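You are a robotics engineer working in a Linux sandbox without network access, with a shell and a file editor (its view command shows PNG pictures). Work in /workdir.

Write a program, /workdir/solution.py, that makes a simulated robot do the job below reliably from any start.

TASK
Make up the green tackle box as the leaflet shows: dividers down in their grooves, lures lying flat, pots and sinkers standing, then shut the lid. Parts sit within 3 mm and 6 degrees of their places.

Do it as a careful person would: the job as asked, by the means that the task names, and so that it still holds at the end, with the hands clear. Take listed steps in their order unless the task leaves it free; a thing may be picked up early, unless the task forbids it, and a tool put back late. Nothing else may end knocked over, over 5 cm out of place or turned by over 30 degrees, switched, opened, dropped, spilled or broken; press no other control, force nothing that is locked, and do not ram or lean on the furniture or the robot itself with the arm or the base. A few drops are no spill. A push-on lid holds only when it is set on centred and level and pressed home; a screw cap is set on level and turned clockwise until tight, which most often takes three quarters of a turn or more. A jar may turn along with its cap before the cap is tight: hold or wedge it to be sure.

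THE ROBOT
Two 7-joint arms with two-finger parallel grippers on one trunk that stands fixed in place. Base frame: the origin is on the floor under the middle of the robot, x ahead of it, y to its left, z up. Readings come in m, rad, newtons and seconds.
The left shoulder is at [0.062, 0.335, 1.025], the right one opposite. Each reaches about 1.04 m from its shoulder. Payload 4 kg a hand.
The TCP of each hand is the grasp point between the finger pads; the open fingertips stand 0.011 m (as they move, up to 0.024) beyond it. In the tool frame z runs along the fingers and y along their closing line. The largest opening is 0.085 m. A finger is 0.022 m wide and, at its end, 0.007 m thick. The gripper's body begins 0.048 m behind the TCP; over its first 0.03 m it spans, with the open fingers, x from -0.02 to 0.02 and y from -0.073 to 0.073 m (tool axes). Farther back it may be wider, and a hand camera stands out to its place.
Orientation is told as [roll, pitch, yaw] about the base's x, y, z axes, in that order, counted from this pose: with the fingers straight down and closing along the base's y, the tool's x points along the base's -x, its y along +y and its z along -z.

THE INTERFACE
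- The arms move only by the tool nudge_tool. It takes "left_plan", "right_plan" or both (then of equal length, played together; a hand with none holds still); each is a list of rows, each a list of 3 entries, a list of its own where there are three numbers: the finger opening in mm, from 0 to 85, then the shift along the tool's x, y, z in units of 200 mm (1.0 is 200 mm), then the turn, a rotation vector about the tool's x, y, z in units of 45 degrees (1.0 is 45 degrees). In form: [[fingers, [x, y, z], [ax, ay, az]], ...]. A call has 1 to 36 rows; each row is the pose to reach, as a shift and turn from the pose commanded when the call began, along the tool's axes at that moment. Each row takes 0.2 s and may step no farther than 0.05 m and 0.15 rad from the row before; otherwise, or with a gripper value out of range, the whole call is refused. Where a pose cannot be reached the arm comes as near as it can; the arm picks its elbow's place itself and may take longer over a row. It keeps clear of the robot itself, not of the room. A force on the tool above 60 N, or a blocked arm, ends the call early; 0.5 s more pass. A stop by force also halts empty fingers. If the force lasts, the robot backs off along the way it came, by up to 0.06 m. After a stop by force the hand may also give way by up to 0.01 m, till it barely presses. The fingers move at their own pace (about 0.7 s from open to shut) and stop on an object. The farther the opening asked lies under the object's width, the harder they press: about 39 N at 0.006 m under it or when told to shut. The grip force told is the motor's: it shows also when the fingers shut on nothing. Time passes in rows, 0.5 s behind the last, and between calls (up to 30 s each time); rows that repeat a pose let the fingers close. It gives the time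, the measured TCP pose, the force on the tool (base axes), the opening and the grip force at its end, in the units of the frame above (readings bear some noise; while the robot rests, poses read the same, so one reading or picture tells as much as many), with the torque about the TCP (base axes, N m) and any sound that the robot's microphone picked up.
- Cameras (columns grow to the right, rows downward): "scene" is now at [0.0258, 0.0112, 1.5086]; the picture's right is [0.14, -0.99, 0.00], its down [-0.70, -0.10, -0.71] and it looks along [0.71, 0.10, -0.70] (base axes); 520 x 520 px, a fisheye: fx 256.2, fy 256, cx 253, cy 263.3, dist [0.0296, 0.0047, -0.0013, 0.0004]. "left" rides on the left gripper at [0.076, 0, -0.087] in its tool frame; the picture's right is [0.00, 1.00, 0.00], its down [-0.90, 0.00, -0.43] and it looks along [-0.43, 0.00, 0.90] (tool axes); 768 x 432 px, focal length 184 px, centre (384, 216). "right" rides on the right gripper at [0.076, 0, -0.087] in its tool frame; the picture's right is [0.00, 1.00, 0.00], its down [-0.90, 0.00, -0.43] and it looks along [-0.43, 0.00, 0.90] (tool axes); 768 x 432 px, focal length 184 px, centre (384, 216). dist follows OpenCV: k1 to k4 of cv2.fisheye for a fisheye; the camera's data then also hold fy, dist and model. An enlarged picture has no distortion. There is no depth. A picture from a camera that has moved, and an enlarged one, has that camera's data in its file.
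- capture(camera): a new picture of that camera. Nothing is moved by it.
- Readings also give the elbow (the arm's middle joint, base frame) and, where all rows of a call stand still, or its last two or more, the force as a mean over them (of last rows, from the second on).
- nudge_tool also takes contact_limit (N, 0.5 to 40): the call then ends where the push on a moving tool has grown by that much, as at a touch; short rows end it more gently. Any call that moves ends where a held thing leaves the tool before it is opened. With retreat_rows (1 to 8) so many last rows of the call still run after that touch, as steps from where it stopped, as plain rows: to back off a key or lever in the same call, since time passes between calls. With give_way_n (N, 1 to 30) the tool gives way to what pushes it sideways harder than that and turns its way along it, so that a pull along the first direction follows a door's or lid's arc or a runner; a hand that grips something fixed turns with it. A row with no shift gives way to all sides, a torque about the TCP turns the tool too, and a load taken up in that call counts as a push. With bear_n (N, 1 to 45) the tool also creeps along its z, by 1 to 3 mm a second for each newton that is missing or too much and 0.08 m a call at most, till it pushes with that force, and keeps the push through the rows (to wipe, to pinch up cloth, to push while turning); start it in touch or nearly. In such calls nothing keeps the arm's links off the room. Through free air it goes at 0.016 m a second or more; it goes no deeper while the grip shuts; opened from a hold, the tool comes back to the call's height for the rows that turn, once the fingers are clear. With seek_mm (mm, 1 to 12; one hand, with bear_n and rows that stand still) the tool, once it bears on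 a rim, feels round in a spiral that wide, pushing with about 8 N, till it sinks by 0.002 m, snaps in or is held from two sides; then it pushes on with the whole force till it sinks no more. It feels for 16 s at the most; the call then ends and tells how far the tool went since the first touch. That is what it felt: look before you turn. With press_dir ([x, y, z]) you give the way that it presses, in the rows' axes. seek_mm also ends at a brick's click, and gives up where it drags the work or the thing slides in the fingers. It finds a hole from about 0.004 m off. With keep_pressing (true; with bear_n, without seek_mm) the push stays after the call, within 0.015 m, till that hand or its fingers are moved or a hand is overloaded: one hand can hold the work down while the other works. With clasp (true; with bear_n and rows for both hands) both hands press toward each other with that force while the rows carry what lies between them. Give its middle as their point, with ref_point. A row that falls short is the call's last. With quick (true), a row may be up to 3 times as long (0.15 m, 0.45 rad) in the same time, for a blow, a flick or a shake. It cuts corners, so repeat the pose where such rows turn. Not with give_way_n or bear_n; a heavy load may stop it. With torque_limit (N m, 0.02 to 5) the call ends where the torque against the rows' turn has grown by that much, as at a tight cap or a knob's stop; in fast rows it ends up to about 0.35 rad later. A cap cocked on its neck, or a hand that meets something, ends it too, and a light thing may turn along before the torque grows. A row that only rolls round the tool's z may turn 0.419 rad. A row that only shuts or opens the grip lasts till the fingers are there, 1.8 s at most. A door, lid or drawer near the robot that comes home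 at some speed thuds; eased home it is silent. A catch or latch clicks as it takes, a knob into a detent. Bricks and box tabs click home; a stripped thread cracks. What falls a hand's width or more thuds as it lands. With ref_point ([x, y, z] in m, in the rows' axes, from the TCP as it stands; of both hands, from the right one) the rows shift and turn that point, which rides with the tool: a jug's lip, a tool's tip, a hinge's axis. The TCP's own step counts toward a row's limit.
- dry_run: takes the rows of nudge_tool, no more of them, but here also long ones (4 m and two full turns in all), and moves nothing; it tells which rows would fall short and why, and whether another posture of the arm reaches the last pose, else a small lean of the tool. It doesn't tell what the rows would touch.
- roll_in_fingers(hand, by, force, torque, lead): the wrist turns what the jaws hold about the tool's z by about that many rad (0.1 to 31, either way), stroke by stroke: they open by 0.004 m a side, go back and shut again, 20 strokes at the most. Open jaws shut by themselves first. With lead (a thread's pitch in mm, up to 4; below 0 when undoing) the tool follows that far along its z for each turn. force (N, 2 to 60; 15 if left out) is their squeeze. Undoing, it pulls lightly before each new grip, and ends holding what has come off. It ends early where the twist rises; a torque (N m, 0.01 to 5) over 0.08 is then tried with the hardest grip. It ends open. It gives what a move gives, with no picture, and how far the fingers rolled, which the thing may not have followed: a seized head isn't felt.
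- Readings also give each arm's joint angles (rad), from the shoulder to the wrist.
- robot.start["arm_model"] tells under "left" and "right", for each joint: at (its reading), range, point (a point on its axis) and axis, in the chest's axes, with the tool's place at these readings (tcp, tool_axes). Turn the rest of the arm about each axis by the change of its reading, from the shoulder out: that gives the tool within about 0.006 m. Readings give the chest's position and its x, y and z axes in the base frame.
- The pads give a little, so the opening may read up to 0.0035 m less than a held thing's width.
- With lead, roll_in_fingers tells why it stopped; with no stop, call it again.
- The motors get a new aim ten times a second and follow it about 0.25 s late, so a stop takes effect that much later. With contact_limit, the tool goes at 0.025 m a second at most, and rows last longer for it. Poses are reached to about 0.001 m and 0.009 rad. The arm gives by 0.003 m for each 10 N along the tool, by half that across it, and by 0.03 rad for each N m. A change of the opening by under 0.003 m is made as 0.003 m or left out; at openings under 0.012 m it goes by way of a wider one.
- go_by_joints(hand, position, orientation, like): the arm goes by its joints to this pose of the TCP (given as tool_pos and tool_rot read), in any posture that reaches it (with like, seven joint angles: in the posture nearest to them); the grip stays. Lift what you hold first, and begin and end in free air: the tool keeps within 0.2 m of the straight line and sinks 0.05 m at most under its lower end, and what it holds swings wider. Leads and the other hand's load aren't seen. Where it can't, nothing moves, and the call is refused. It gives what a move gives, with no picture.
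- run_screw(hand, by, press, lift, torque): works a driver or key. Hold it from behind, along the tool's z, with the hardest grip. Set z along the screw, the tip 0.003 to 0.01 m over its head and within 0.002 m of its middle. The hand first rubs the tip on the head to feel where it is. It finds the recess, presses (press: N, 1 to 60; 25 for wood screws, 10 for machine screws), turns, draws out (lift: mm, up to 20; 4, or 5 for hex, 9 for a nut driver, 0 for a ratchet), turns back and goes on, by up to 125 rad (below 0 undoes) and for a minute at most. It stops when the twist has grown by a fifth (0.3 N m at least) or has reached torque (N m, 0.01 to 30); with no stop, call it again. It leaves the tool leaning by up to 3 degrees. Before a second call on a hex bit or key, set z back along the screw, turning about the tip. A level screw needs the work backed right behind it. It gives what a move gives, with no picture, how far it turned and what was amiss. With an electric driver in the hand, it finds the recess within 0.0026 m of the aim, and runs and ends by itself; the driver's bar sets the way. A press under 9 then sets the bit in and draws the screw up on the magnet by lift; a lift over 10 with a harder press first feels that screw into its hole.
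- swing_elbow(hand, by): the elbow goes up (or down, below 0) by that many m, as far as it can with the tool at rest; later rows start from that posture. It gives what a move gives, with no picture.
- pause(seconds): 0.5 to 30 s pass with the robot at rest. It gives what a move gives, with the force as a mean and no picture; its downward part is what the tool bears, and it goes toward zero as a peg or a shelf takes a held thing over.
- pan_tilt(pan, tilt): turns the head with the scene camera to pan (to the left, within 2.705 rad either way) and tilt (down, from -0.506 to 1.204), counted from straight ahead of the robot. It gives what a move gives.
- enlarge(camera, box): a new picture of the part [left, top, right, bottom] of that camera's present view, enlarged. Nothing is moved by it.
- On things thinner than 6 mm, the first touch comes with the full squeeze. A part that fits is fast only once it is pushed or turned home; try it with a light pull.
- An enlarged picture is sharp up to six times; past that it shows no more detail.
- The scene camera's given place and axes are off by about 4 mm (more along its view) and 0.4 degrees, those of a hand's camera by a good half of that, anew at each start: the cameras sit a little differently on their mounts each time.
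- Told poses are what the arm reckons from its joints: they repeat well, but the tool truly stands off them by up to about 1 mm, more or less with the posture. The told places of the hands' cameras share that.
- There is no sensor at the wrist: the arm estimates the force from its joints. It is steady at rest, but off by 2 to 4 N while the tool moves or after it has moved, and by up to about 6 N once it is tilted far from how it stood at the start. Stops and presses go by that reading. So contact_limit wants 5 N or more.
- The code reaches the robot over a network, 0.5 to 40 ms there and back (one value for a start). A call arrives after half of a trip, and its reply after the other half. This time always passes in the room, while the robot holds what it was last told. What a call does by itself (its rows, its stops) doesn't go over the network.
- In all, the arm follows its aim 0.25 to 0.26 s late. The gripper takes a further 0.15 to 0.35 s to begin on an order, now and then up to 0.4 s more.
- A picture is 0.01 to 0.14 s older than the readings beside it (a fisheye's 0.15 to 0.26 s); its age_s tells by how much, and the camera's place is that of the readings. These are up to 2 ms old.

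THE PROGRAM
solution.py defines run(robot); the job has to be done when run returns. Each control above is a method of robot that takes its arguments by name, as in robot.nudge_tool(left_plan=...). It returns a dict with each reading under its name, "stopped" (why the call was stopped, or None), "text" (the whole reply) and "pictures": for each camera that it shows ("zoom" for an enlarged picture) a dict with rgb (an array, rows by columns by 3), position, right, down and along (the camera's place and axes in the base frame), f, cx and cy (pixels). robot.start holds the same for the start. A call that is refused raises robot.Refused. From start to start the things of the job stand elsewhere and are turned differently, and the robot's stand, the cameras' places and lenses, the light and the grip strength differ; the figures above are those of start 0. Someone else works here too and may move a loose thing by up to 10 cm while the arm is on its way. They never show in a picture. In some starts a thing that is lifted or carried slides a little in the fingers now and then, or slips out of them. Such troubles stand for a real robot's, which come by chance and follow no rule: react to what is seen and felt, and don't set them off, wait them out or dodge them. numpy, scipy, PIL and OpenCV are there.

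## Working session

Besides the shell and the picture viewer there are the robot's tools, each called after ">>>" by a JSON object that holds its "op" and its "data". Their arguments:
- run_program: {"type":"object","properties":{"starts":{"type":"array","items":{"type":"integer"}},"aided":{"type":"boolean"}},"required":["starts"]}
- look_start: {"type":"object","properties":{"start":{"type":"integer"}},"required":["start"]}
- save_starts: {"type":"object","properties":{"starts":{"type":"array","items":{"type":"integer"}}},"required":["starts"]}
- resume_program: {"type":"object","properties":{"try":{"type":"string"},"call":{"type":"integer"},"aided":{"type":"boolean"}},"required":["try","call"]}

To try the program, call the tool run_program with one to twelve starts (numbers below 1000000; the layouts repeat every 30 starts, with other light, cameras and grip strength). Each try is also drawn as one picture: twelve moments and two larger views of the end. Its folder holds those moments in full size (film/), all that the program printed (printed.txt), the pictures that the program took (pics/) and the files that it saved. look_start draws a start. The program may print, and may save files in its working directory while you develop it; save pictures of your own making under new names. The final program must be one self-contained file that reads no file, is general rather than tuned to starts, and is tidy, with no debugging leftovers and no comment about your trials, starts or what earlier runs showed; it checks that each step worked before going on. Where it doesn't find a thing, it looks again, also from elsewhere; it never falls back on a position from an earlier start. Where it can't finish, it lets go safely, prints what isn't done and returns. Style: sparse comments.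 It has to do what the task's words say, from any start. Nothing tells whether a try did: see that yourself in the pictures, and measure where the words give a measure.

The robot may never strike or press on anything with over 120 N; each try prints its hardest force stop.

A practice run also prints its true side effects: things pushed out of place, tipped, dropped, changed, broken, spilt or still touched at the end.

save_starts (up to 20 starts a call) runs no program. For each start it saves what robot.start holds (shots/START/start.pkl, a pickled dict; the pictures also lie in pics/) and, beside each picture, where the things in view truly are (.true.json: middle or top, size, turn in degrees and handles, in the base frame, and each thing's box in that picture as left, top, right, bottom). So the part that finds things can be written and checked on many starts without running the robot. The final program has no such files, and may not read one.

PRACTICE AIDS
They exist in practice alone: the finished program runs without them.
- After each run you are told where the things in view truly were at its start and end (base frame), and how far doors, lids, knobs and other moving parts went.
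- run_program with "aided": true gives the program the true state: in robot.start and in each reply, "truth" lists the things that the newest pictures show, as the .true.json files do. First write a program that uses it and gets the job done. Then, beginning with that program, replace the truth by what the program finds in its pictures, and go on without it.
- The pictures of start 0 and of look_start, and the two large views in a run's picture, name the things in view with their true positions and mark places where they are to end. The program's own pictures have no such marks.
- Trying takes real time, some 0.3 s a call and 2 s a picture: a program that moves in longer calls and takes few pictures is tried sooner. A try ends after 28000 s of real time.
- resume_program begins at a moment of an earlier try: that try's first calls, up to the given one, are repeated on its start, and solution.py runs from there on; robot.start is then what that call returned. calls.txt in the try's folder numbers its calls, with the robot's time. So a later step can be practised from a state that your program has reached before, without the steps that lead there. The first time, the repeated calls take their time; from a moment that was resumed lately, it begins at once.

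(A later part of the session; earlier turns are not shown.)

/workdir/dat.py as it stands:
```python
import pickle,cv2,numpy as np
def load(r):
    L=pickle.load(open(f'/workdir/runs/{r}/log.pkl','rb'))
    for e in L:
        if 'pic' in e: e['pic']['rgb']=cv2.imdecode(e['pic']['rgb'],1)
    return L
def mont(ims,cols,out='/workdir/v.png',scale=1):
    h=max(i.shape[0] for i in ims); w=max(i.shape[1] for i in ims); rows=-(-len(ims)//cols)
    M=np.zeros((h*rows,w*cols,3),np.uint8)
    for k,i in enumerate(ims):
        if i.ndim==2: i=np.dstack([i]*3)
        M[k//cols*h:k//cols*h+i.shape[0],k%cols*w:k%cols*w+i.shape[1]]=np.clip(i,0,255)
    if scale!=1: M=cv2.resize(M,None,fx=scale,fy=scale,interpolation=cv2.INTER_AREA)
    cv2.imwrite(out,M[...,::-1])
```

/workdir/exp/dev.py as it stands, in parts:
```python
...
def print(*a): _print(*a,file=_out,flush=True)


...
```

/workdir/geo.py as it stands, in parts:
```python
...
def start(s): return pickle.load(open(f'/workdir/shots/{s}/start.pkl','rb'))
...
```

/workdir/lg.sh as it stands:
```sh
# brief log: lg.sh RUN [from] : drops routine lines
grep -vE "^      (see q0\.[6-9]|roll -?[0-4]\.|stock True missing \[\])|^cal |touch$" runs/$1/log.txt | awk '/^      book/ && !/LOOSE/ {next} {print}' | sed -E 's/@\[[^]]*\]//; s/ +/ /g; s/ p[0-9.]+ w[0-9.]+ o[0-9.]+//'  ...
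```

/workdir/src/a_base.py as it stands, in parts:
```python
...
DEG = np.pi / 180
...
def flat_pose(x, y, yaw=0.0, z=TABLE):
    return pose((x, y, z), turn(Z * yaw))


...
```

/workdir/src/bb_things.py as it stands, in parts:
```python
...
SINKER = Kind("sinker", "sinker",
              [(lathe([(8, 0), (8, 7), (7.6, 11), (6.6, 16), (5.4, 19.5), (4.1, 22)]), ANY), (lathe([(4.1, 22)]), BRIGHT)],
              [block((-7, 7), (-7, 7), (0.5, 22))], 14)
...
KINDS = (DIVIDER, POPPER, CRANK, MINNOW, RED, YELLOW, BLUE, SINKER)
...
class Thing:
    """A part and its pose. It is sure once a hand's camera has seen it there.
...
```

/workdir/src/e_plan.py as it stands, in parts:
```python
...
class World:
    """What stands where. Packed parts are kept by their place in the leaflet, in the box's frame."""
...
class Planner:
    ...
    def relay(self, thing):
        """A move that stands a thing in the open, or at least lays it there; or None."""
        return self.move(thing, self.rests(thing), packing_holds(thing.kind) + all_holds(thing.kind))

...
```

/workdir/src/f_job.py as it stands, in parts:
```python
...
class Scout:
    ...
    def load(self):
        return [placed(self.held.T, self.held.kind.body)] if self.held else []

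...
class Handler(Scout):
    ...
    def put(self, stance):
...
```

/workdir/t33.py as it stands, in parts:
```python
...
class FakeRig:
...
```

```bash
cd /workdir; for s in 125 120 121; do echo == $s; W=150 sh lg.sh 038_start$s | grep -vE "^\[[0-9]+ [0-9]+s\] (put|take) " | tail -45; done
```

```text
== 125
 [1 2s] the left upper arm leant on something, up to 29 N | stopped (left hand): the arm was blocked
Stopped: stopped (left hand): the arm was blocked; the commanded pose is now the measured one. Not done: divider, divider, divider, divider, divider, 
[1 2s] withdraw
 [2 4s] the left upper arm leant on something, up to 21 N | stopped (left hand): the arm was blocked (upper arm on something outside)
While withdrawing: stopped (left hand): the arm was blocked (upper arm on something outside); the commanded pose is now the measured one
Traceback (most recent call last):
 File "solution.py", line 2490, in run
 main(robot); report(robot,JOBS[-1])
 ~~~~~~^^^^^^^^^^^^^^^^
 File "solution.py", line 2415, in report
 B=job.world.box.copy(); B[:3,3]=[*t['centre'][:2],TABLE]
 ^^^^^^^^^^^^^^^^^^
AttributeError: 'NoneType' object has no attribute 'copy'

== 120
[248 347s] survey
[255 350s] confirm white popper
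 locate white popper [-227. -239. 9.] t0 q0.71 err [-1. -0. 0.] t164 2.4s
 like0.15 like0.18 like0.17 like0.18 like0.15 like0.19 like0.16 like0.19[265 374s] turn_over white popper
[265 374s] flatten white popper
 roll 25.6
[282 402s] confirm white popper
 locate white popper [-231. -241. 9.] t0 q0.64 err [-1. 0. 0.] t172 2.4s
 like0.13 like0.11 like0.14 like0.19 like0.13 like0.15 like0.13 like0.12[292 425s] turn_over white popper
[292 425s] flatten white popper
[299 444s] turn_over white popper
[321 490s] confirm white popper tilt120
 locate white popper [198. -58. 9.] t0 q0.71 err [-1. -0. 0.] t25 2.1s
 like0.53 like0.58 like0.44 like0.61 like0.63 like0.61 like0.48 like0.61[332 515s] take white popper left p-0.5 w22 o39 lean0
 roll -21.7
 book 7 [ 0.1 -0.8 -0. ] -0.7 q0.60 LOOSE
[362 551s] flatten white popper box[ 72. -30. 12.]
 see q0.57 [-1.6 0.5] t25
 roll -22.7
 roll -7.1
 book 7 [ 1. 3.4 -0. ] 0.8 q0.69 LOOSE
[381 568s] clear white popper box[ 73. -26. 12.]
[381 568s] shove white popper box[ 73. -26. 12.] right lean0
 see q0.58 [ 0.1 -1. ] t25
 roll -28.0
 book 7 [ 1. -4.7 -0. ] -1.5 q0.58 LOOSE
[400 592s] flatten white popper box[ 73. -34. 12.]
 roll -23.5
 roll 6.0
 roll -12.3
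 see q0.59 [-0.2 1.3] t25
 roll -24.3
 roll -24.5
 see q0.54 [-0.2 1.3] t0
 [524 744s] heard: thud | stopped (right hand): the held thing left the tool
Looking again: stopped (right hand): the held thing left the tool; the commanded pose is now the measured one
[525 744s] survey
[532 747s] inspect
[542 771s] confirm blue swivel pot
 locate blue swivel pot [ -9. 436. 16.] t179 q0.50 err [-9. 8. -1.] t166 2.5s
[686 964s] fetch blue swivel pot tilt179
[686 964s] make_room [-0.792 0.61 -0.032]
Stopped: the next step is out of reach. Not done: blue swivel pot, shutting the lid.
[686 964s] withdraw
END divid 0,0,z19,t0 | divid -0,1,z19,t0 | divid 0,0,z19,t0 | divid 0,0,z19,t0 | divid -0,-0,z19,t0 | divid -0,-0,z19,t0 | minno 1,0,z12,t3,y0 | poppe
== 121
[530 719s] clear white popper box[ 73. -33. 12.]
[530 719s] flatten white popper box[ 73. -33. 12.]
 see q0.54 [ 0.2 -1.2] t25
 see q0.57 [-0.5 -1.4] t25
 roll -23.0
 roll -5.6
 roll -22.4
 roll -6.3
[564 752s] clear green minnow box[-71. 26. 12.]
[564 752s] flatten green minnow box[-71. 26. 12.]
 see q0.55 [-1. -1.] t25
 roll -25.3
 roll -5.2
[611 812s] draw_box [ 0.088 -0. -0. ]
[627 837s] survey
[634 840s] inspect
 book 8 [ 1.5 -3.8 0. ] 1.1 q0.81 LOOSE
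[644 867s] clear green minnow box[-70. 26. 12.]
[644 867s] flatten green minnow box[-70. 26. 12.]
 see q0.54 [ 0.7 -1. ] t25
 roll -28.0
 roll -11.3
 roll -6.5
 see q0.56 [-0.2 -1.2] t25
 roll -28.0
 see q0.58 [ 0.3 -0.6] t3
[669 893s] check
[669 893s] inspect
[678 912s] flatten orange crank box[-12. -29. 12.]
 roll -5.3
 book 6 [ 3.2 -0.7 -0. ] 1.2 q0.63 LOOSE
[687 926s] flatten white popper box[ 73. -30. 12.]
[694 933s] flatten green minnow box[-71. 30. 12.]
[703 954s] clear orange crank box[ -9. -30. 12.]
[703 954s] shove orange crank box[ -9. -30. 12.] right lean0
[720 973s] check
[720 973s] inspect
[730 997s] flatten white popper box[ 73. -29. 12.]
[739 1011s] flatten green minnow box[-71. 30. 12.]
[748 1032s] flatten orange crank box[-13. -30. 12.]
[756 1044s] lower_lid left 
[768 1069s] latch
[780 1092s] withdraw
The tackle box is made up and shut.
END divid 0,0,z19,t0 | divid 0,0,z19,t0 | divid 0,1,z19,t0 | divid -0,0,z19,t0 | divid -0,1,z19,t0 | divid 1,1,z19,t0 | minno 2,0,z12,t3,y-2 | poppe 1
```

```bash
cd /workdir; cat runs/038_start125/calls.txt; ls runs/038_start125 runs/038_start125/pics runs/038_start125/film; cat runs/038_start125/log.txt | head -5; for s in 122 123 124; do echo == $s; W=130 sh lg.sh 038_start$s | grep -vE "^\[[0-9]+ [0-9]+s\] (put|take) " | tail -42; done
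```

```text
1 2.4 s go_by_joints
2 4.3 s go_by_joints
3 4.4 s capture
runs/038_start125:
calls.txt
film
film.png
log.pkl
log.txt
pics
printed.txt
solution.py

runs/038_start125/film:
00_0s.png
01_0s.png
02_0s.png
03_4s.png
04_4s.png
05_4s.png
06_4s.png
07_4s.png
08_4s.png
09_4s.png
10_4s.png
11_4s.png

runs/038_start125/pics:
000_left.json
000_left.png
000_right.json
000_right.png
000_scene.json
000_scene.png
003_scene.json
003_scene.png
   [1 2s] the left upper arm leant on something, up to 29 N | stopped (left hand): the arm was blocked
Stopped: stopped (left hand): the arm was blocked; the commanded pose is now the measured one. Not done: divider, divider, divider, divider, divider, divider, orange crank, white popper, green minnow, yellow shot pot, blue swivel pot, red bead pot, sinker, sinker, sinker, shutting the lid.
[1 2s] withdraw
   [2 4s] the left upper arm leant on something, up to 21 N | stopped (left hand): the arm was blocked (upper arm on something outside)
While withdrawing: stopped (left hand): the arm was blocked (upper arm on something outside); the commanded pose is now the measured one
== 122
[653 965s] inspect
[661 987s] confirm sinker tilt101
 locate sinker -
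[671 1007s] survey
[678 1015s] inspect
[686 1036s] confirm sinker tilt101
 locate sinker -
[697 1060s] survey
 stock True missing ['sinker'] lid 125 sin0.52
[704 1065s] inspect
 locate sinker -
[713 1087s] search [ 0.569 -0.19 0.75 ]
 locate sinker -
[722 1114s] inspect
 locate sinker -
[731 1139s] search [0.466 0.143 0.749]
 locate sinker -
[740 1165s] search [0.586 0.216 0.749]
 locate sinker -
[748 1186s] search [0.504 0.41 0.75 ]
 locate sinker -
[757 1209s] search [0.504 0.21 0.75 ]
 locate sinker -
[766 1232s] search [0.504 0.01 0.75 ]
 locate sinker -
[776 1258s] search [ 0.504 -0.19 0.75 ]
 locate sinker -
[785 1281s] search [ 0.504 -0.39 0.75 ]
 locate sinker -
[793 1303s] search [ 0.504 -0.59 0.75 ]
 locate sinker [-405. -528. 8.] t101 q0.44 err [-222. -302. 0.] t101 3.1s
 locate sinker -
 locate sinker [-405. -528. 8.] t101 q0.44 err [-222. -302. 0.] t101 3.8s
 locate sinker -
 locate sinker [-405. -528. 8.] t101 q0.44 err [-222. -302. 0.] t101 4.0s
 locate sinker -
 locate sinker [-405. -528. 8.] t101 q0.44 err [-222. -302. 0.] t101 3.8s
[828 1395s] search [0.694 0.41 0.75 ]
 locate sinker -
Stopped: dev time limit. Not done: sinker, sinker, shutting the lid.
[838 1428s] withdraw
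END divid 0,-0,z19,t0 | divid 0,0,z19,t0 | divid -0,0,z19,t0 | divid -0,0,z19,t0 | divid 0,-1,z19,t0 | divid 0,-0,z19,t0 | minno -
== 123
[267 490s] clear divider box[-44. 30. 18.] tilt86
Looking again: the fingers didn't get the hold they were after
[286 521s] survey
 stock True missing ['divider'] lid 125 yel0.82 sin0.70 sin0.61 whi0.93 ora0.89 gre0.87 red0.85 blu0.82 sin0.88
[294 526s] inspect
 locate divider [-49. 30. 17.] t89 q0.75 err [ 1. 1. -2.] t90 1.5s
 locate divider [-48. 31. 20.] t94 q0.73 err [ 1. -0. 1.] t90 2.5s
 book 0 [-9.4 2.4 14.4] 26.2 q0.73 LOOSE
[313 573s] clear divider box[-48. 31. 20.] tilt86
Looking again: the fingers didn't get the hold they were after
[329 595s] survey
 stock True missing ['divider'] lid 125 yel0.82 sin0.70 sin0.61 whi0.93 ora0.89 gre0.87 red0.85 blu0.80 sin0.87
[336 598s] inspect
 locate divider [-51. 30. 17.] t90 q0.80 err [ 1. 0. -2.] t90 1.6s
 locate divider [-50. 29. 18.] t94 q0.76 err [-0. 0. -1.] t90 2.0s
 book 0 [-11.6 0.3 13. ] 27.5 q0.76 LOOSE
[355 643s] clear divider box[-50. 29. 18.] tilt86
Looking again: the fingers didn't get the hold they were after
[366 662s] survey
 stock True missing ['divider'] lid 125 yel0.82 sin0.70 sin0.61 whi0.93 ora0.89 gre0.87 red0.84 blu0.80 sin0.88
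[373 665s] inspect
 locate divider [-56. 37. 21.] t90 q0.75 err [ 1. 1. -1.] t90 1.6s
 locate divider [-55. 36. 21.] t90 q0.78 err [ 0. 0. -1.] t90 1.9s
 book 0 [-16.7 5.7 16.7] -36.2 q0.78 LOOSE
[392 710s] clear divider box[-55. 36. 21.] tilt90
 [409 737s] stopped (right hand): the held thing left the tool
Looking again: stopped (right hand): the held thing left the tool; the commanded pose is now the measured one
[410 738s] survey
 stock True missing ['divider'] lid 125 yel0.82 sin0.70 sin0.61 whi0.93 ora0.89 gre0.87 red0.85 blu0.81 sin0.88
[417 741s] inspect
 locate divider [ -31. -164. 2.] t90 q0.81 err [-1. 1. 0.] t90 1.1s
 locate divider [ -31. -163. 1.] t90 q0.80 err [-0. 1. -0.] t90 1.5s
[467 837s] inspect
 book 6 [-2.2 0.8 0. ] 0.5 q0.74 LOOSE
[699 1150s] clear orange crank box[-14. -29. 12.]
[699 1150s] shove orange crank box[-14. -29. 12.] right lean0
 [847 1360s] stopped (right hand): the held thing left the tool
Looking again: stopped (right hand): the held thing left the tool; the commanded pose is now the measured one
[848 1360s] survey
Stopped: dev time limit. Not done: sinker, sinker, sinker, shutting the lid.
[880 1401s] withdraw
END divid -0,-0,z19,t0 | divid 0,1,z19,t0 | divid 0,0,z19,t0 | divid 0,1,z19,t0 | divid -0,-0,z19,t0 | divid 0,0,z19,t0 | minno 0,
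== 124
 see q0.47 [ 2. -0.4] t101
 see q0.54 [ 2.3 -0.1] t101
[880 1109s] fetch sinker tilt101
 see q0.52 [ 1.6 -0.6] t101
 see q0.47 [ 2.1 -0.3] t101
 see q0.53 [1.7 0.7] t101
[901 1133s] fetch sinker tilt101
 see q0.52 [1.8 0.3] t101
 see q0.44 [1.8 0.7] t101
 see q0.50 [ 1.8 -0. ] t101
[923 1157s] fetch sinker tilt101
 see q0.51 [2. 0.2] t101
 see q0.47 [1.9 0.1] t101
 see q0.53 [ 2. -0.2] t101
[943 1179s] fetch sinker tilt101
 see q0.50 [ 2.1 -0.3] t101
 see q0.45 [1.8 0.2] t101
 see q0.53 [ 1.7 -0.2] t101
[969 1207s] fetch sinker tilt101
 see q0.52 [ 1.7 -0.1] t101
 see q0.48 [1.8 0.2] t101
 see q0.53 [ 1.8 -0.4] t101
[990 1230s] fetch sinker tilt101
 see q0.53 [ 1.9 -0.1] t101
 see q0.48 [ 1.5 -0.3] t101
 see q0.52 [2.2 0.5] t101
[1011 1254s] fetch sinker tilt101
 see q0.49 [2.2 0.5] t101
 see q0.47 [2.1 0.8] t101
 see q0.53 [ 2.1 -0.4] t101
[1032 1277s] fetch sinker tilt101
 see q0.51 [ 2.5 -0.4] t101
 see q0.49 [2.5 0.1] t101
 see q0.51 [ 1.8 -0.3] t101
[1051 1299s] fetch sinker tilt101
 see q0.50 [ 1.8 -0.1] t101
 see q0.48 [2.2 0.1] t101
 see q0.53 [1.7 0. ] t101
[1073 1324s] fetch sinker tilt101
Stopped: too many tries to get at a part. Not done: sinker, shutting the lid.
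[1073 1324s] withdraw
END divid 0,-1,z19,t0 | divid 0,1,z19,t0 | divid 1,-1,z19,t0 | divid -0,-1,z19,t0 | divid 0,-1,z19,t0 | divid -0,-0,z19,t0 | minno
```

View /workdir/runs/038_start125/film.png

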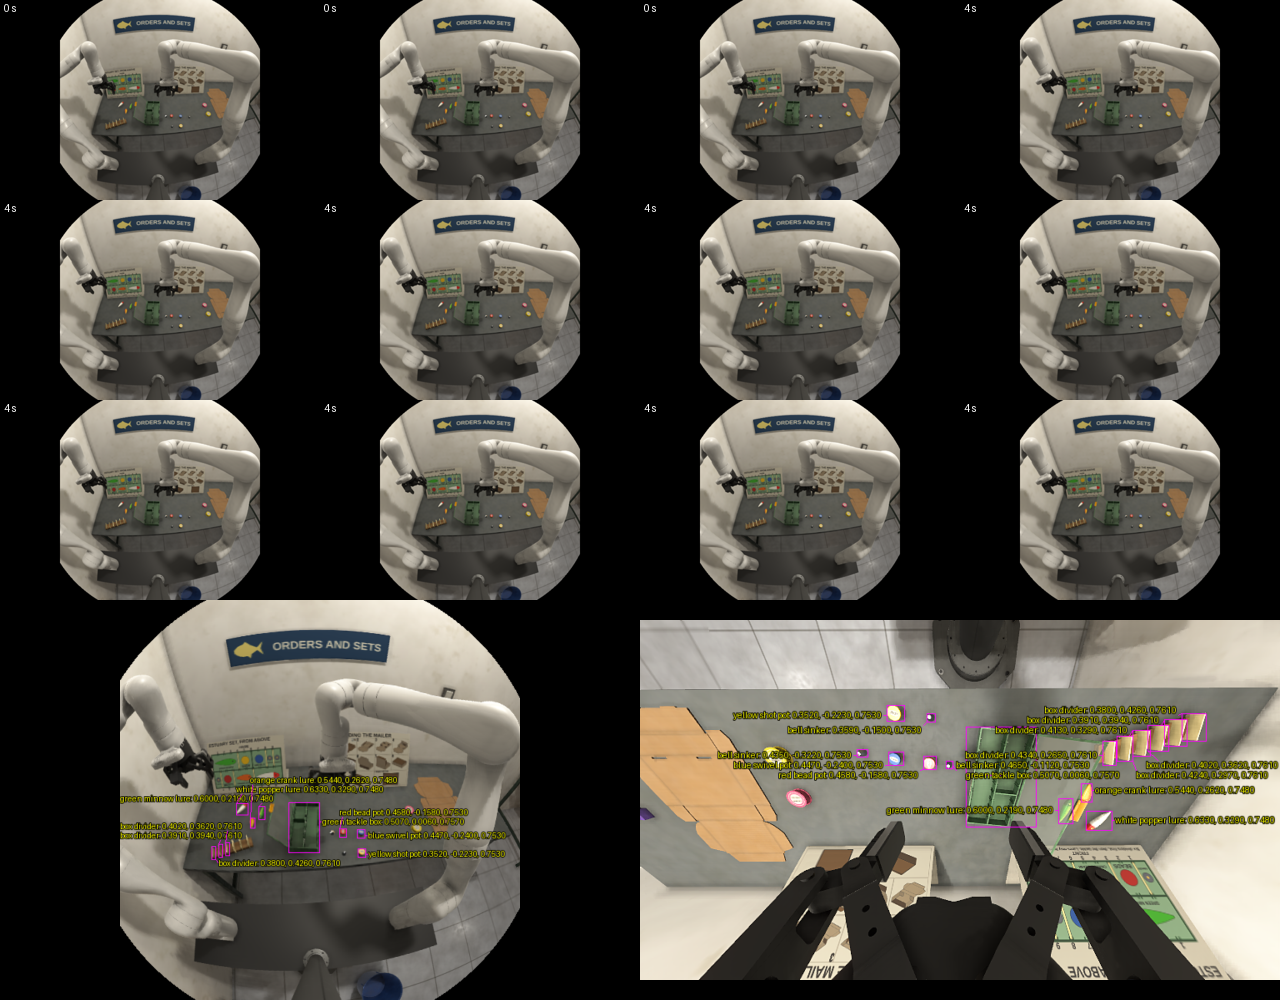

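>>> {"op": "save_starts", "data": {"starts": [125,120,122,123,124,155,185]}}

```text
shots/125: start.pkl, pics/000_scene.true.json, pics/000_right.true.json, pics/000_left.true.json
shots/120: start.pkl, pics/000_scene.true.json, pics/000_right.true.json, pics/000_left.true.json
shots/122: start.pkl, pics/000_scene.true.json, pics/000_right.true.json, pics/000_left.true.json
shots/123: start.pkl, pics/000_scene.true.json, pics/000_right.true.json, pics/000_left.true.json
shots/124: start.pkl, pics/000_scene.true.json, pics/000_right.true.json, pics/000_left.true.json
shots/155: start.pkl, pics/000_scene.true.json, pics/000_right.true.json, pics/000_left.true.json
shots/185: start.pkl, pics/000_scene.true.json, pics/000_right.true.json, pics/000_left.true.json
```

```bash
cd /workdir; cat t0.py | head -30; cat t50.py | head -20; cat > /tmp/a.py <<'EOF'
import pickle,glob,numpy as np
for f in sorted(glob.glob('shots/*/start.pkl'),key=lambda f:int(f.split('/')[1])):
    s=pickle.load(open(f,'rb'))
    print(f.split('/')[1],np.round(s['left_joint angles'],2),np.round(s['left_elbow'],2),np.round(s['left_tool_pos'],2),'|',np.round(s['right_joint angles'],2)[:3])
EOF
python /tmp/a.py
```

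```text
import sys,glob,os,time
for p in sorted(glob.glob('/workdir/src/[a-z]*.py')): exec(compile(open(p).read(),p,'exec'))
from dat import *
import geo
def draw(view,items,blockers=(),im=None,k=1):
    im=cv2.resize(view.rgb,None,fx=k,fy=k,interpolation=cv2.INTER_CUBIC) if im is None else im
    for T,shape in items:
        P,N,_=outline(T,shape,view,blockers)
        for u in (view.project(P)+0.5)*k-0.5: cv2.circle(im,(int(u[0]*16),int(u[1]*16)),14,(255,0,255),-1,cv2.LINE_AA,4)
    return im
def crop(view,im,P,k=1,pad=20):
    u=view.project(np.array(P).reshape(-1,3))*k; a=np.maximum(u.min(0)-pad,0).astype(int); b=(u.max(0)+pad).astype(int)
    return im[a[1]:b[1],a[0]:b[0]]
def tbox(truth):
    t=[t for t in truth if 'tackle' in t['name']][0]; return flat_pose(*t['centre'][:2],t['yaw']*DEG)
def diff(T,T0):
    D=inverse(T0)@T; return np.r_[D[:3,3]/MM,Rotation.from_matrix(D[:3,:3]).as_rotvec()/DEG].round(2)
np.set_printoptions(suppress=True,linewidth=200)
def toolpose(read,h): return pose(read[h+'_tool_pos'],Rotation.from_euler('xyz',read[h+'_tool_rot']).as_matrix()@DOWN)
def rectify(view,T,us,vs,k=10,step=2):
    # plane z=0 of T, mm grid
    U=np.arange(us[0],us[1],1/k); V=np.arange(vs[0],vs[1],1/k)
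    P=apply(T,grid(V,U,[0])[:,[1,0,2]]*MM).reshape(len(V),len(U),3)
    im=cv2.remap(view.rgb,view.project(P).astype(np.float32),None,cv2.INTER_CUBIC)
    im=(255*(im/255.)**0.6).astype(np.uint8)
    for u in range(int(np.ceil(us[0]/step))*step,us[1],step):
        for v in range(int(np.ceil(vs[0]/step))*step,vs[1],step):
            cv2.circle(im,(int((u-us[0])*k),int((v-vs[0])*k)),1 if (u%10 or v%10) else 3,(255,0,0),-1)
    for u in range(int(np.ceil(us[0]/10))*10,us[1],10): cv2.putText(im,str(u),(int((u-us[0])*k),12),0,0.45,(0,0,255),1)
    for v in range(int(np.ceil(vs[0]/10))*10,vs[1],10): cv2.putText(im,str(v),(0,int((v-vs[0])*k)),0,0.45,(0,0,255),1)
from t33 import *
def world0(run):
    d=[e for e in pickle.load(open(f'runs/{run}/log.pkl','rb')) if 'world0' in e][0]['world0']; w=World()
    for k in 'front wall box lid rack cards'.split(): setattr(w,k,d[k])
    w.loose=[Thing([k for k in KINDS if k.name==n][0],T) for n,T in d['loose']]; return w
if __name__=='__main__':
    w=world0('030_start24'); P=Planner(FakeRig(),w)
    print(w.front,w.wall,w.box[:2,3],yaw_of(w.box)/DEG,w.lid/DEG,[(c[:2,3].round(2),round(yaw_of(c)/DEG)) for c in w.cards])
    print([(t.kind.name,t.place.round(3)) for t in w.loose if not P.gets(t)],[s for s in range(15) if not P.ahead(s).reaches(s)])
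    cov=[t for t in w.loose if not P.gets(t)]
    for T in P.box_places(unit(w.box[:3,3]-cov[0].place),0.046):
        Q=P.supposing(box=T); print((T-w.box)[:2,3].round(3),[Q.gets(t) for t in cov],[s for s in range(15) if not Q.ahead(s).reaches(s)],bool(Q.lid_way()))
0 [ 0.41  0.47  0.9   1.4  -0.37  1.45 -2.66] [0.24 0.26 1.4 ] [0.52 0.4  1.05] | [ 0.62  0.27 -0.15]
1 [-0.91  0.57 -1.53  1.59  0.58  1.53  2.5 ] [0.19 0.51 1.38] [0.44 0.32 1.06] | [ 0.74  0.33 -0.05]
2 [-0.29  0.4  -0.74  1.44  0.26  1.41  2.69] [0.21 0.38 1.41] [0.49 0.24 1.06] | [-0.08  0.53 -0.71]
3 [ 0.55  0.54  0.93  1.44 -0.44  1.38 -2.74] [0.25 0.22 1.38] [0.54 0.34 1.01] | [-0.01  0.35 -0.69]
4 [-0.17  0.32 -0.43  1.56  0.14  1.29  2.86] [0.19 0.36 1.43] [0.47 0.27 1.03] | [-0.14  0.32 -0.78]
5 [-0.76  0.48 -1.27  1.58  0.47  1.43  2.59] [0.19 0.47 1.4 ] [0.45 0.3  1.05] | [ 0.12  0.35 -0.56]
6 [-0.05  0.34 -0.38  1.43  0.13  1.39  2.81] [0.2  0.34 1.42] [0.49 0.24 1.06] | [-0.26  0.56 -0.93]
7 [-0.19  0.54 -0.83  1.4   0.4   1.37  2.49] [0.27 0.38 1.39] [0.51 0.19 1.02] | [-0.77  0.61 -1.47]
8 [ 0.44  0.5   0.93  1.41 -0.39  1.43 -2.66] [0.25 0.25 1.39] [0.53 0.39 1.04] | [ 0.25  0.64 -0.44]
9 [-0.24  0.28 -0.5   1.45  0.14  1.44  2.88] [0.17 0.36 1.43] [0.47 0.28 1.08] | [ 0.01  0.56 -0.65]
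10 [-0.3   0.28 -0.53  1.56  0.14  1.34  2.9 ] [0.16 0.37 1.43] [0.46 0.29 1.05] | [ 0.12  0.35 -0.56]
11 [ 0.56  0.41  1.08  1.42 -0.36  1.52 -2.64] [0.21 0.25 1.41] [0.49 0.39 1.08] | [ 0.41  0.44 -0.28]
12 [ 0.63  0.53  1.06  1.43 -0.46  1.45 -2.72] [0.24 0.21 1.39] [0.53 0.33 1.04] | [ 0.07  0.6  -0.6 ]
13 [ 0.28  0.57  0.88  1.55 -0.46  1.24 -2.48] [0.28 0.27 1.38] [0.52 0.45 0.96] | [ 0.14  0.38 -0.55]
14 [ 0.57  0.42  1.09  1.39 -0.37  1.55 -2.65] [0.21 0.24 1.41] [0.49 0.39 1.09] | [ 0.75  0.38 -0.04]
15 [-0.08  0.43 -0.56  1.38  0.22  1.4   2.67] [0.23 0.35 1.41] [0.5  0.2  1.05] | [-0.56  0.37 -1.27]
16 [ 0.53  0.56  0.92  1.45 -0.45  1.36 -2.73] [0.26 0.22 1.38] [0.54 0.34 1.  ] | [-0.25  0.55 -0.87]
17 [ 2.38 -0.74  1.41  1.47  0.74  1.75  2.27] [0.27 0.52 1.34] [0.47 0.28 1.09] | [ 0.17  0.37 -0.51]
18 [-0.34  0.52 -0.89  1.55  0.42  1.27  2.52] [0.25 0.41 1.39] [0.49 0.23 0.99] | [ 0.16  0.39 -0.55]
19 [-0.28  0.29 -0.51  1.6   0.14  1.29  2.89] [0.17 0.37 1.43] [0.46 0.28 1.03] | [-0.29  0.28 -0.87]
20 [-0.16  0.45 -0.63  1.48  0.27  1.3   2.64] [0.24 0.36 1.41] [0.5  0.21 1.01] | [-0.44  0.58 -1.17]
21 [-0.57  0.43 -1.06  1.49  0.37  1.44  2.64] [0.2  0.43 1.41] [0.47 0.27 1.06] | [ 0.23  0.39 -0.47]
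22 [-0.56  0.37 -0.98  1.47  0.31  1.46  2.72] [0.18 0.42 1.42] [0.46 0.28 1.08] | [ 0.32  0.4  -0.39]
23 [ 0.01  0.2  -0.43  1.58  0.08  1.39  2.7 ] [0.14 0.34 1.44] [0.42 0.2  1.07] | [-0.09  0.54 -0.72]
24 [-0.3   0.38 -0.69  1.52  0.25  1.32  2.72] [0.2  0.38 1.42] [0.48 0.25 1.03] | [ 0.14  0.63 -0.58]
25 [ 0.51  0.45  0.89  1.47 -0.35  1.39 -2.75] [0.23 0.25 1.4 ] [0.51 0.36 1.03] | [0.8  0.34 0.01]
26 [-0.1   0.48 -0.68  1.33  0.3   1.44  2.58] [0.25 0.36 1.4 ] [0.51 0.19 1.05] | [-0.62  0.6  -1.38]
27 [-0.61  0.48 -1.14  1.55  0.44  1.4   2.58] [0.21 0.45 1.4 ] [0.47 0.28 1.04] | [ 0.01  0.6  -0.7 ]
28 [-0.37  0.49 -0.88  1.57  0.39  1.27  2.57] [0.24 0.41 1.4 ] [0.49 0.24 1.  ] | [-0.    0.35 -0.66]
29 [-0.9   0.6  -1.59  1.52  0.6   1.62  2.47] [0.2  0.52 1.37] [0.44 0.32 1.09] | [ 0.56  0.4  -0.05]
120 [ 0.29  0.38  0.57  1.47 -0.21  1.35 -2.85] [0.22 0.29 1.41] [0.51 0.37 1.03] | [ 0.19  0.41 -0.52]
122 [-0.09  0.39 -0.48  1.45  0.18  1.35  2.74] [0.22 0.35 1.42] [0.49 0.22 1.04] | [-0.11  0.33 -0.78]
123 [ 0.04  0.23 -0.43  1.57  0.1   1.37  2.66] [0.15 0.33 1.44] [0.42 0.18 1.06] | [-0.12  0.56 -0.8 ]
124 [-0.4   0.54 -0.7   1.42  0.35  1.31  2.82] [0.25 0.42 1.39] [0.54 0.32 1.  ] | [-0.23  0.52 -0.87]
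125 [ 2.32 -0.76  1.35  1.51  0.76  1.76  2.27] [0.26 0.53 1.33] [0.46 0.29 1.09] | [ 0.29  0.4  -0.4 ]
155 [ 0.61  0.56  1.12  1.61 -0.52  1.3  -2.55] [0.25 0.21 1.38] [0.51 0.37 0.98] | [ 0.02  0.38 -0.68]
185 [-0.8   0.69 -1.66  1.48  0.69  1.7   2.36] [0.23 0.53 1.35] [0.45 0.3  1.09] | [ 0.18  0.63 -0.57]
```

```bash
cd /workdir; grep -n "" runs/038_start124/log.txt | awk -F: '{print}' | grep -A75 -m1 "take sinker" | cut -d: -f2- | cut -c1-150
```

```text
[466 639s] take sinker@[ 0.543 -0.166  0.751] right p0.9 w14 o31 lean45
      see q0.70 [ 0.5 -0. ] t0
      see q0.67 [ 0.4 -0.2] t0
Looking again: the fingers didn't get the hold they were after
[480 660s] survey
      stock True missing [] lid 125 sin0.86 sin0.83 sin0.73
[487 663s] take sinker@[ 0.544 -0.166  0.751] right p0.9 w14 o31 lean45
      see q0.69 [-0.4 -0.1] t0
      see q0.67 [-0.7 -0.3] t0
[497 679s] put right p3.2 w14 o18 lean45
      see q0.71 [0.6 0. ] t0
      book 12 [ 0.1 -0.8 -0. ] -0.0 q0.71 
[513 694s] take sinker@[ 0.475 -0.298  0.751] right p1.0 w14 o31 lean45
      see q0.74 [ 0.4 -0.4] t0
      see q0.70 [ 0.2 -0.5] t0
[523 706s] put right p3.2 w14 o18 lean45
      see q0.69 [0.7 0.1] t0
      book 13 [0.4 1.2 0. ] -0.0 q0.69 
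[538 719s] take sinker@[ 0.44  -0.379  0.751] left p0.8 w14 o31 lean45
      see q0.77 [0.1 0. ] t0
      see q0.64 [ 0.5 -0.3] t0
   [550 738s] stopped in row 4 (left hand): the held thing left the tool
Looking again: stopped in row 4 (left hand): the held thing left the tool; the commanded pose is now the measured one
[551 738s] survey
      stock True missing [] lid 125 sin0.51
[558 742s] confirm sinker@[ 0.453 -0.352  0.747] tilt101
      locate sinker [326. -37.   7.] t101 q0.52 err [-1. -2.  0.] t101 3.9s
[569 766s] take sinker@[ 0.456 -0.355  0.747] tilt101 right p-0.2 w16 o33 lean4
      see q0.43 [-0.6 -1.4] t101
      see q0.45 [-0.4 -1.5] t101
[579 784s] put right p-0.5 w16 o25 lean4
   [584 795s] stopped in row 3 (right hand): touch
      see q0.51 [ 2.4 -0.6] t101
[588 798s] take sinker@[ 0.499 -0.245  0.747] tilt101 right p-0.5 w16 o33 lean4
      see q0.48 [ 2.4 -0.4] t101
      see q0.44 [ 2.2 -0.5] t101
[603 814s] put right p-0.5 w16 o25 lean4
   [610 822s] stopped in row 3 (right hand): touch
      see q0.53 [2.7 0.3] t101
[614 826s] take sinker@[ 0.5   -0.241  0.747] tilt101 right p-0.5 w16 o33 lean4
      see q0.50 [2.4 0.2] t101
      see q0.47 [2.6 0.6] t101
[631 843s] put right p-0.5 w16 o25 lean4
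      see q0.53 [ 2.3 -0. ] t101
[641 854s] take sinker@[ 0.5   -0.24   0.747] tilt101 right p-0.5 w16 o33 lean4
      see q0.50 [2.2 0.3] t101
      see q0.45 [2.  0.2] t101
[655 868s] put right p-0.5 w16 o25 lean4
   [662 876s] stopped in row 3 (right hand): touch
      see q0.49 [ 1.7 -0.2] t101
[666 880s] take sinker@[ 0.501 -0.24   0.747] tilt101 right p-0.5 w16 o33 lean4
      see q0.49 [ 1.7 -0.4] t101
      see q0.48 [1.3 0.1] t101
[680 894s] put right p-0.5 w16 o25 lean4
   [686 901s] stopped in row 3 (right hand): touch
      see q0.53 [ 1.9 -0.2] t101
[690 905s] take sinker@[ 0.5   -0.24   0.747] tilt101 right p-0.5 w16 o33 lean4
      see q0.50 [ 2.3 -0.3] t101
      see q0.46 [ 1.9 -0.2] t101
[705 920s] put right p-0.5 w16 o25 lean4
      see q0.52 [2.  0.5] t101
[715 931s] fetch sinker@[ 0.499 -0.24   0.747] tilt101
[715 931s] take sinker@[ 0.499 -0.24   0.747] tilt101 right p-0.5 w16 o33 lean4
      see q0.51 [2.1 0.2] t101
      see q0.48 [1.9 0.4] t101
[729 946s] put right p-0.5 w16 o25 lean4
      see q0.54 [2.  0.5] t101
[736 955s] fetch sinker@[ 0.5   -0.24   0.747] tilt101
[736 955s] take sinker@[ 0.5   -0.24   0.747] tilt101 right p-0.5 w16 o33 lean4
      see q0.50 [2.1 0.6] t101
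      see q0.44 [2.  0.7] t101
[754 972s] put right p-0.5 w16 o25 lean4
   [761 980s] stopped in row 3 (right hand): touch
      see q0.53 [ 1.6 -0.5] t101
[765 984s] fetch sinker@[ 0.5   -0.239  0.747] tilt101
[765 984s] take sinker@[ 0.5   -0.239  0.747] tilt101 right p-0.5 w16 o33 lean4
```

```bash
cd /workdir; grep -A62 -m1 "take sinker" runs/038_start122/log.txt | cut -c1-150; grep -A22 "524 744s" runs/038_start120/log.txt | cut -c1-150;  grep -B8 "524 744s" runs/038_start120/log.txt | cut -c1-150
```

```text
[451 598s] take sinker@[ 0.764 -0.325  0.751] right p0.8 w14 o31 lean45
      see q0.73 [ 0.2 -0.2] t0
      see q0.61 [ 0.  -0.3] t0
   [462 613s] stopped in row 4 (right hand): the held thing left the tool
Looking again: stopped in row 4 (right hand): the held thing left the tool; the commanded pose is now the measured one
[463 614s] survey
      stock True missing [] lid 125 sin0.86 sin0.81 sin0.45
[470 618s] inspect
      book 0 [ 0.1 -0.3  1.1] -0.1 q0.89 
      book 1 [0.  0.4 0.7] -0.0 q0.91 
      book 2 [-0.3 -0.1  0.6] 0.4 q0.90 
      book 3 [0.4 0.7 1. ] -0.2 q0.86 
      book 4 [ 0.1 -0.2  0.8] 0.0 q0.90 
      book 5 [ 0.2 -0.3  0.6] -0.2 q0.89 
      book 6 [-0.2 -0.5 -0. ] -0.1 q0.77 
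      book 7 [-0.5  0.6 -0. ] 0.2 q0.82 
      book 8 [-0.   0.5  0. ] 0.4 q0.75 
      book 9 [0.3 0.3 0. ] -0.0 q0.75 
      book 10 [-0. -1. -0.] -0.0 q0.83 
      book 11 [ 0.4  0.4 -0. ] 0.0 q0.79 
[479 641s] confirm sinker@[ 0.75  -0.295  0.747] tilt101
      locate sinker [ -61. -364.    8.] t101 q0.52 err [ 1. -2.  0.] t101 6.1s
[490 666s] take sinker@[ 0.499 -0.177  0.751] left p1.1 w14 o31 lean45
      see q0.76 [0.2 0.4] t0
      see q0.60 [0.2 0.5] t0
[507 702s] put left p3.3 w14 o18 lean45
      see q0.70 [-0.2 -0.3] t0
      book 12 [ 0.4 -0.2  0. ] 0.0 q0.70 
[522 715s] take sinker@[ 0.537 -0.193  0.751] right p0.6 w14 o31 lean45
      see q0.76 [0.7 0.2] t0
      see q0.65 [0.2 0.2] t0
   [531 734s] stopped in row 1 (right hand): the held thing left the tool
Looking again: stopped in row 1 (right hand): the held thing left the tool; the commanded pose is now the measured one
   [532 735s] stopped in row 1 (right hand): the held thing left the tool
Looking again: stopped in row 1 (right hand): the held thing left the tool; the commanded pose is now the measured one
[532 735s] survey
      stock True missing [] lid 125 sin0.52 sin0.77
[539 743s] inspect
      book 0 [-0.1  0.4  0.6] -0.0 q0.90 
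      book 1 [-0.1  0.6  0.7] 0.0 q0.90 
      book 2 [-0.2 -0.1  0.5] 0.0 q0.91 
      book 3 [0.1 0.5 0.4] -0.1 q0.87 
      book 4 [ 0.1 -0.3  0.9] -0.0 q0.89 
      book 5 [ 0.2 -0.   0.7] -0.2 q0.89 
      book 6 [-0.2 -0.5 -0. ] -0.1 q0.75 
      book 7 [-0.5  0.6 -0. ] 0.2 q0.83 
      book 8 [-0.   0.5  0. ] 0.4 q0.75 
      book 9 [0.2 0.3 0. ] -0.0 q0.74 
      book 10 [-0.1 -0.8 -0. ] -0.0 q0.84 
      book 11 [ 0.4  0.4 -0. ] 0.0 q0.79 
      book 12 [ 0.4 -0.3  0. ] 0.0 q0.85 
[549 766s] take sinker@[ 0.565 -0.178  0.751] left p1.0 w14 o31 lean45
      see q0.77 [ 0.  -0.4] t0
      see q0.65 [ 0.4 -0.4] t0
Looking again: the fingers didn't get the hold they were after
[560 791s] survey
      stock True missing [] lid 125 sin0.52 sin0.84
[567 796s] inspect
      book 0 [0.  0.5 0.8] -0.0 q0.89 
      book 1 [-0.1 -0.4  1.1] 0.0 q0.90 
      book 2 [-0.2 -0.1  0.6] 0.0 q0.92 
      book 3 [0.2 0.5 0.9] -0.2 q0.87 
      book 4 [ 0.1 -0.2  0.7] 0.0 q0.89 
   [524 744s] heard: thud | stopped (right hand): the held thing left the tool
Looking again: stopped (right hand): the held thing left the tool; the commanded pose is now the measured one
[525 744s] survey
      stock True missing [] lid 125 red0.88 blu0.52 sin0.82 sin0.80 sin0.78
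[532 747s] inspect
      book 0 [0.3 0.3 0.5] -0.2 q0.89 
      book 1 [-0.2  0.5  0.3] -0.2 q0.88 
      book 2 [0.1 0.3 0. ] -0.5 q0.89 
      book 3 [ 0.  -0.3  0.2] 0.4 q0.90 
      book 4 [ 0.1 -0.4  0.4] -0.1 q0.91 
      book 5 [ 0.  -0.3  0.3] -0.3 q0.89 
      book 6 [ 0.3 -1.1 -0. ] 0.1 q0.85 
      book 7 [-0.3 -1.6 -0. ] 0.2 q0.80 
      book 8 [-0.2 -0.3 -0. ] 0.3 q0.75 
      book 9 [ 1.1 -0.8 -0. ] 0.0 q0.77 
[542 771s] confirm blue swivel pot@[ 0.981 -0.138  0.753]
      locate blue swivel pot [ -9. 436.  16.] t179 q0.50 err [-9.  8. -1.] t166 2.5s
[553 799s] take red bead pot@[ 0.567 -0.139  0.753] left p0.2 w28 o45 lean0
      see q0.87 [-0.2  0.5] t0
      see q0.86 [-0.1  0.4] t0
[573 831s] put left p1.9 w28 o30 lean0
      see q0.76 [112.4 337.4] t0
      book 11 [ 0.3 -0.  -0. ] -0.0 q0.76 
      see q0.54 [-0.2  1.3] t0
[488 694s] put right p2.7 w28 o30 lean40
      see q0.79 [0.9 0.1] t0
      book 9 [ 1.  -0.5 -0. ] 0.0 q0.79 
[503 717s] take blue swivel pot@[ 0.699 -0.198  0.753] right p-0.5 w28 o45 lean0
      see q0.81 [-0.9 -0.4] t0
      see q0.66 [-0.9 -0.3] t0
[523 742s] put right p4.2 w28 o30 lean0
   [524 744s] heard: thud | stopped (right hand): the held thing left the tool
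```

```bash
cd /workdir; cat t33.py | head -30; ls exp; for s in 120 121 122 123 124; do echo == $s; grep -E "left the tool|didn't get|shifted|slipped|in the .* way" -B6 runs/038_start$s/log.txt | grep -E "take|put|Looking" | sed -E 's/@\[[^]]*\]//' | cut -c1-110; done
```

```text
from t0 import *
class FakeRig:
    def __init__(s):
        st=pickle.load(open('shots/0/start.pkl','rb')); s.chains={h:Chain(st,h) for h in HANDS}; s.q={h:PARKED.copy() for h in HANDS}
    def joints(s,h): return s.q[h]
    def width(s,h): return 20
def surveyed(run):
    L=[e for e in load(run) if 'pic' in e and e['cam']=='scene'][1:7]
    S=Scout.__new__(Scout); S.world=World(); S.doubts=[]; S.take_stock(Scan([View(e['pic']) for e in L])); return S.world
if __name__=='__main__':
    w=surveyed('027_start24'); rig=FakeRig(); P=Planner(rig,w)
    print(w.front,w.wall,w.box[:2,3],yaw_of(w.box)/DEG,[(c[:2,3].round(2),round(yaw_of(c)/DEG)) for c in w.cards])
    for s in range(3): w.packed[s]=inverse(w.box)@w.seat(s)
    th=min(w.loose,key=lambda t:np.linalg.norm(t.place-[0.399,0.258,0.761]))
    for s in (3,4,5):
        m=P.pack(th,s); print(s,w.seat(s)[:2,3],m and (m.price,m.pick.hand,m.pick.q.round(2),m.put.q.round(2)))
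    m=P.pack(th,3); ch=rig.chains['right']
    for q in (PARKED,m.pick.q):
        T,l=ch.links(q); b=np.concatenate([l,placed(T,gripper(20))],1); print(T[0,:3,3].round(2),clearance(b,w.blocks()),clearance(b,P.other_arm('right'),0.2))
    print(rig.chains['left'].links(PARKED)[0][0,:3,3])
    for s in np.linspace(0,1,11):
        T,l=ch.links(PARKED+s*(m.pick.q-PARKED)); b=np.concatenate([l,placed(T,gripper(20))],1); print(T[0,:3,3].round(2),clearance(b,w.blocks()),clearance(b,P.other_arm('right'),0.2))
cal.py
dev.py
drops.py
hull.py
init.py
lid.py
roll.py
slip.py
survey.py
x.py
== 120
[235 327s] take white popper left p-0.4 w22 o39 lean0
Looking again: stopped in row 3 (left hand): the held thing left the tool; the commanded pose is now the measu
[503 717s] take blue swivel pot right p-0.5 w28 o45 lean0
[523 742s] put right p4.2 w28 o30 lean0
Looking again: stopped (right hand): the held thing left the tool; the commanded pose is now the measured one
== 121
== 122
[171 222s] take divider right p1.8 w2.5 o19.5 lean40
[184 240s] put right p1.1 w2.5 o9.0 lean40
Looking again: something is in the divider's way
[436 582s] put right p1.9 w28 o30 lean0
[451 598s] take sinker right p0.8 w14 o31 lean45
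Looking again: stopped in row 4 (right hand): the held thing left the tool; the commanded pose is now the meas
[507 702s] put left p3.3 w14 o18 lean45
[522 715s] take sinker right p0.6 w14 o31 lean45
Looking again: stopped in row 1 (right hand): the held thing left the tool; the commanded pose is now the meas
Looking again: stopped in row 1 (right hand): the held thing left the tool; the commanded pose is now the meas
[549 766s] take sinker left p1.0 w14 o31 lean45
Looking again: the fingers didn't get the hold they were after
[576 819s] take sinker left p0.9 w14 o31 lean45
[590 846s] put left p3.3 w14 o18 lean45
Looking again: stopped (left hand): the held thing left the tool; the commanded pose is now the measured one
== 123
[226 408s] take divider left p0.2 w2.5 o19.5 lean0
[239 434s] put left p0.6 w2.5 o9.0 lean0
Looking again: stopped (left hand): the held thing left the tool; the commanded pose is now the measured one
[267 490s] take divider box[-44.  30.  18.] tilt86 right p1.0 w29.5 o46.5 lean29
Looking again: the fingers didn't get the hold they were after
[313 573s] take divider box[-48.  31.  20.] tilt86 right p0.8 w29.5 o46.5 lean27
Looking again: the fingers didn't get the hold they were after
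[355 643s] take divider box[-50.  29.  18.] tilt86 right p1.2 w29.5 o46.5 lean28
Looking again: the fingers didn't get the hold they were after
[392 710s] take divider box[-55.  36.  21.] tilt90 right p1.2 w29.5 o46.5 lean36
[407 732s] put right p1.2 w29.5 o38.5 lean0
Looking again: stopped (right hand): the held thing left the tool; the commanded pose is now the measured one
[835 1344s] take red bead pot right p-0.3 w28 o45 lean0
[846 1359s] put right p1.9 w28 o30 lean0
Looking again: stopped (right hand): the held thing left the tool; the commanded pose is now the measured one
== 124
[450 621s] put right p1.9 w28 o30 lean0
[466 639s] take sinker right p0.9 w14 o31 lean45
Looking again: the fingers didn't get the hold they were after
[523 706s] put right p3.2 w14 o18 lean45
[538 719s] take sinker left p0.8 w14 o31 lean45
Looking again: stopped in row 4 (left hand): the held thing left the tool; the commanded pose is now the measu
```

```bash
cd /workdir; cat >> t50.py <<'EOF'
def world_at(run,n):
    L=pickle.load(open(f'runs/{run}/log.pkl','rb')); last=0; out=None
    for e in L:
        last=e.get('n',last)
        if 'round' in e and last<=n: out=e
    d=out['world']; w=World()
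    for k in 'front wall box lid rack cards packed'.split(): setattr(w,k,d[k])
    w.loose=[Thing([k for k in KINDS if k.name==n][0],T,sure=s) for n,T,s in d['loose']]; return w,out
EOF
cat > /tmp/a.py <<'EOF'
from t50 import *
w,e=world_at('038_start124',569); P=Planner(FakeRig(),w)
print(w.front,w.wall,[(t.kind.name,t.place) for t in w.loose])
for yaw in range(0,360,45):
    th=Thing(SINKER,flat_pose(0.5,-0.24,yaw*DEG)@SINKER.fallen); w.loose=[th]; t=time.time()
    m=P.relay(th); print(yaw,m and (round(m.price,1),m.pick.hand,m.put.T[2,2].round(2),m.put.T[:2,3].round(2),m.pick.hold.width,[round(np.arccos(-(s.T@s.hold.tool)[2,2])/DEG) for s in (m.pick,m.put)]),round(time.time()-t,1))
EOF
PYTHONPATH=. python /tmp/a.py
```

```text
Traceback (most recent call last):
  File "/tmp/a.py", line 1, in <module>
    from t50 import *
  File "/workdir/t50.py", line 1, in <module>
    from t33 import *
  File "/workdir/t33.py", line 1, in <module>
    from t0 import *
  File "/workdir/t0.py", line 2, in <module>
    for p in sorted(glob.glob('/workdir/src/[a-z]*.py')): exec(compile(open(p).read(),p,'exec'))
                                                          ~~~~^^^^^^^^^^^^^^^^^^^^^^^^^^^^^^^^^^
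  File "/workdir/src/a_base.py", line 8, in <module>
    import cv2
ModuleNotFoundError: No module named 'cv2'
```

```bash
cd /workdir; echo $PYTHONPATH; cp /tmp/a.py a.py; python a.py
```

```text
0.26 0.5050000000000001 []
0 (np.float64(-0.3), 'right', np.float64(-0.19), array([ 0.51, -0.24]), 16, [4, 4]) 1.1
45 (np.float64(-0.4), 'right', np.float64(-0.19), array([ 0.51, -0.24]), 16, [4, 4]) 0.9
90 (np.float64(-0.6), 'right', np.float64(-0.19), array([ 0.51, -0.24]), 16, [4, 4]) 0.3
135 (np.float64(-0.7), 'right', np.float64(-0.19), array([ 0.51, -0.24]), 16, [4, 4]) 0.6
180 (np.float64(-0.8), 'right', np.float64(-0.19), array([ 0.51, -0.24]), 16, [4, 4]) 1.1
225 (np.float64(-0.8), 'right', np.float64(-0.19), array([ 0.51, -0.24]), 16, [4, 4]) 1.1
270 (np.float64(-0.2), 'right', np.float64(-0.19), array([ 0.51, -0.24]), 16, [4, 4]) 1.1
315 (np.float64(-0.5), 'right', np.float64(-0.19), array([ 0.51, -0.24]), 16, [4, 4]) 1.2
```

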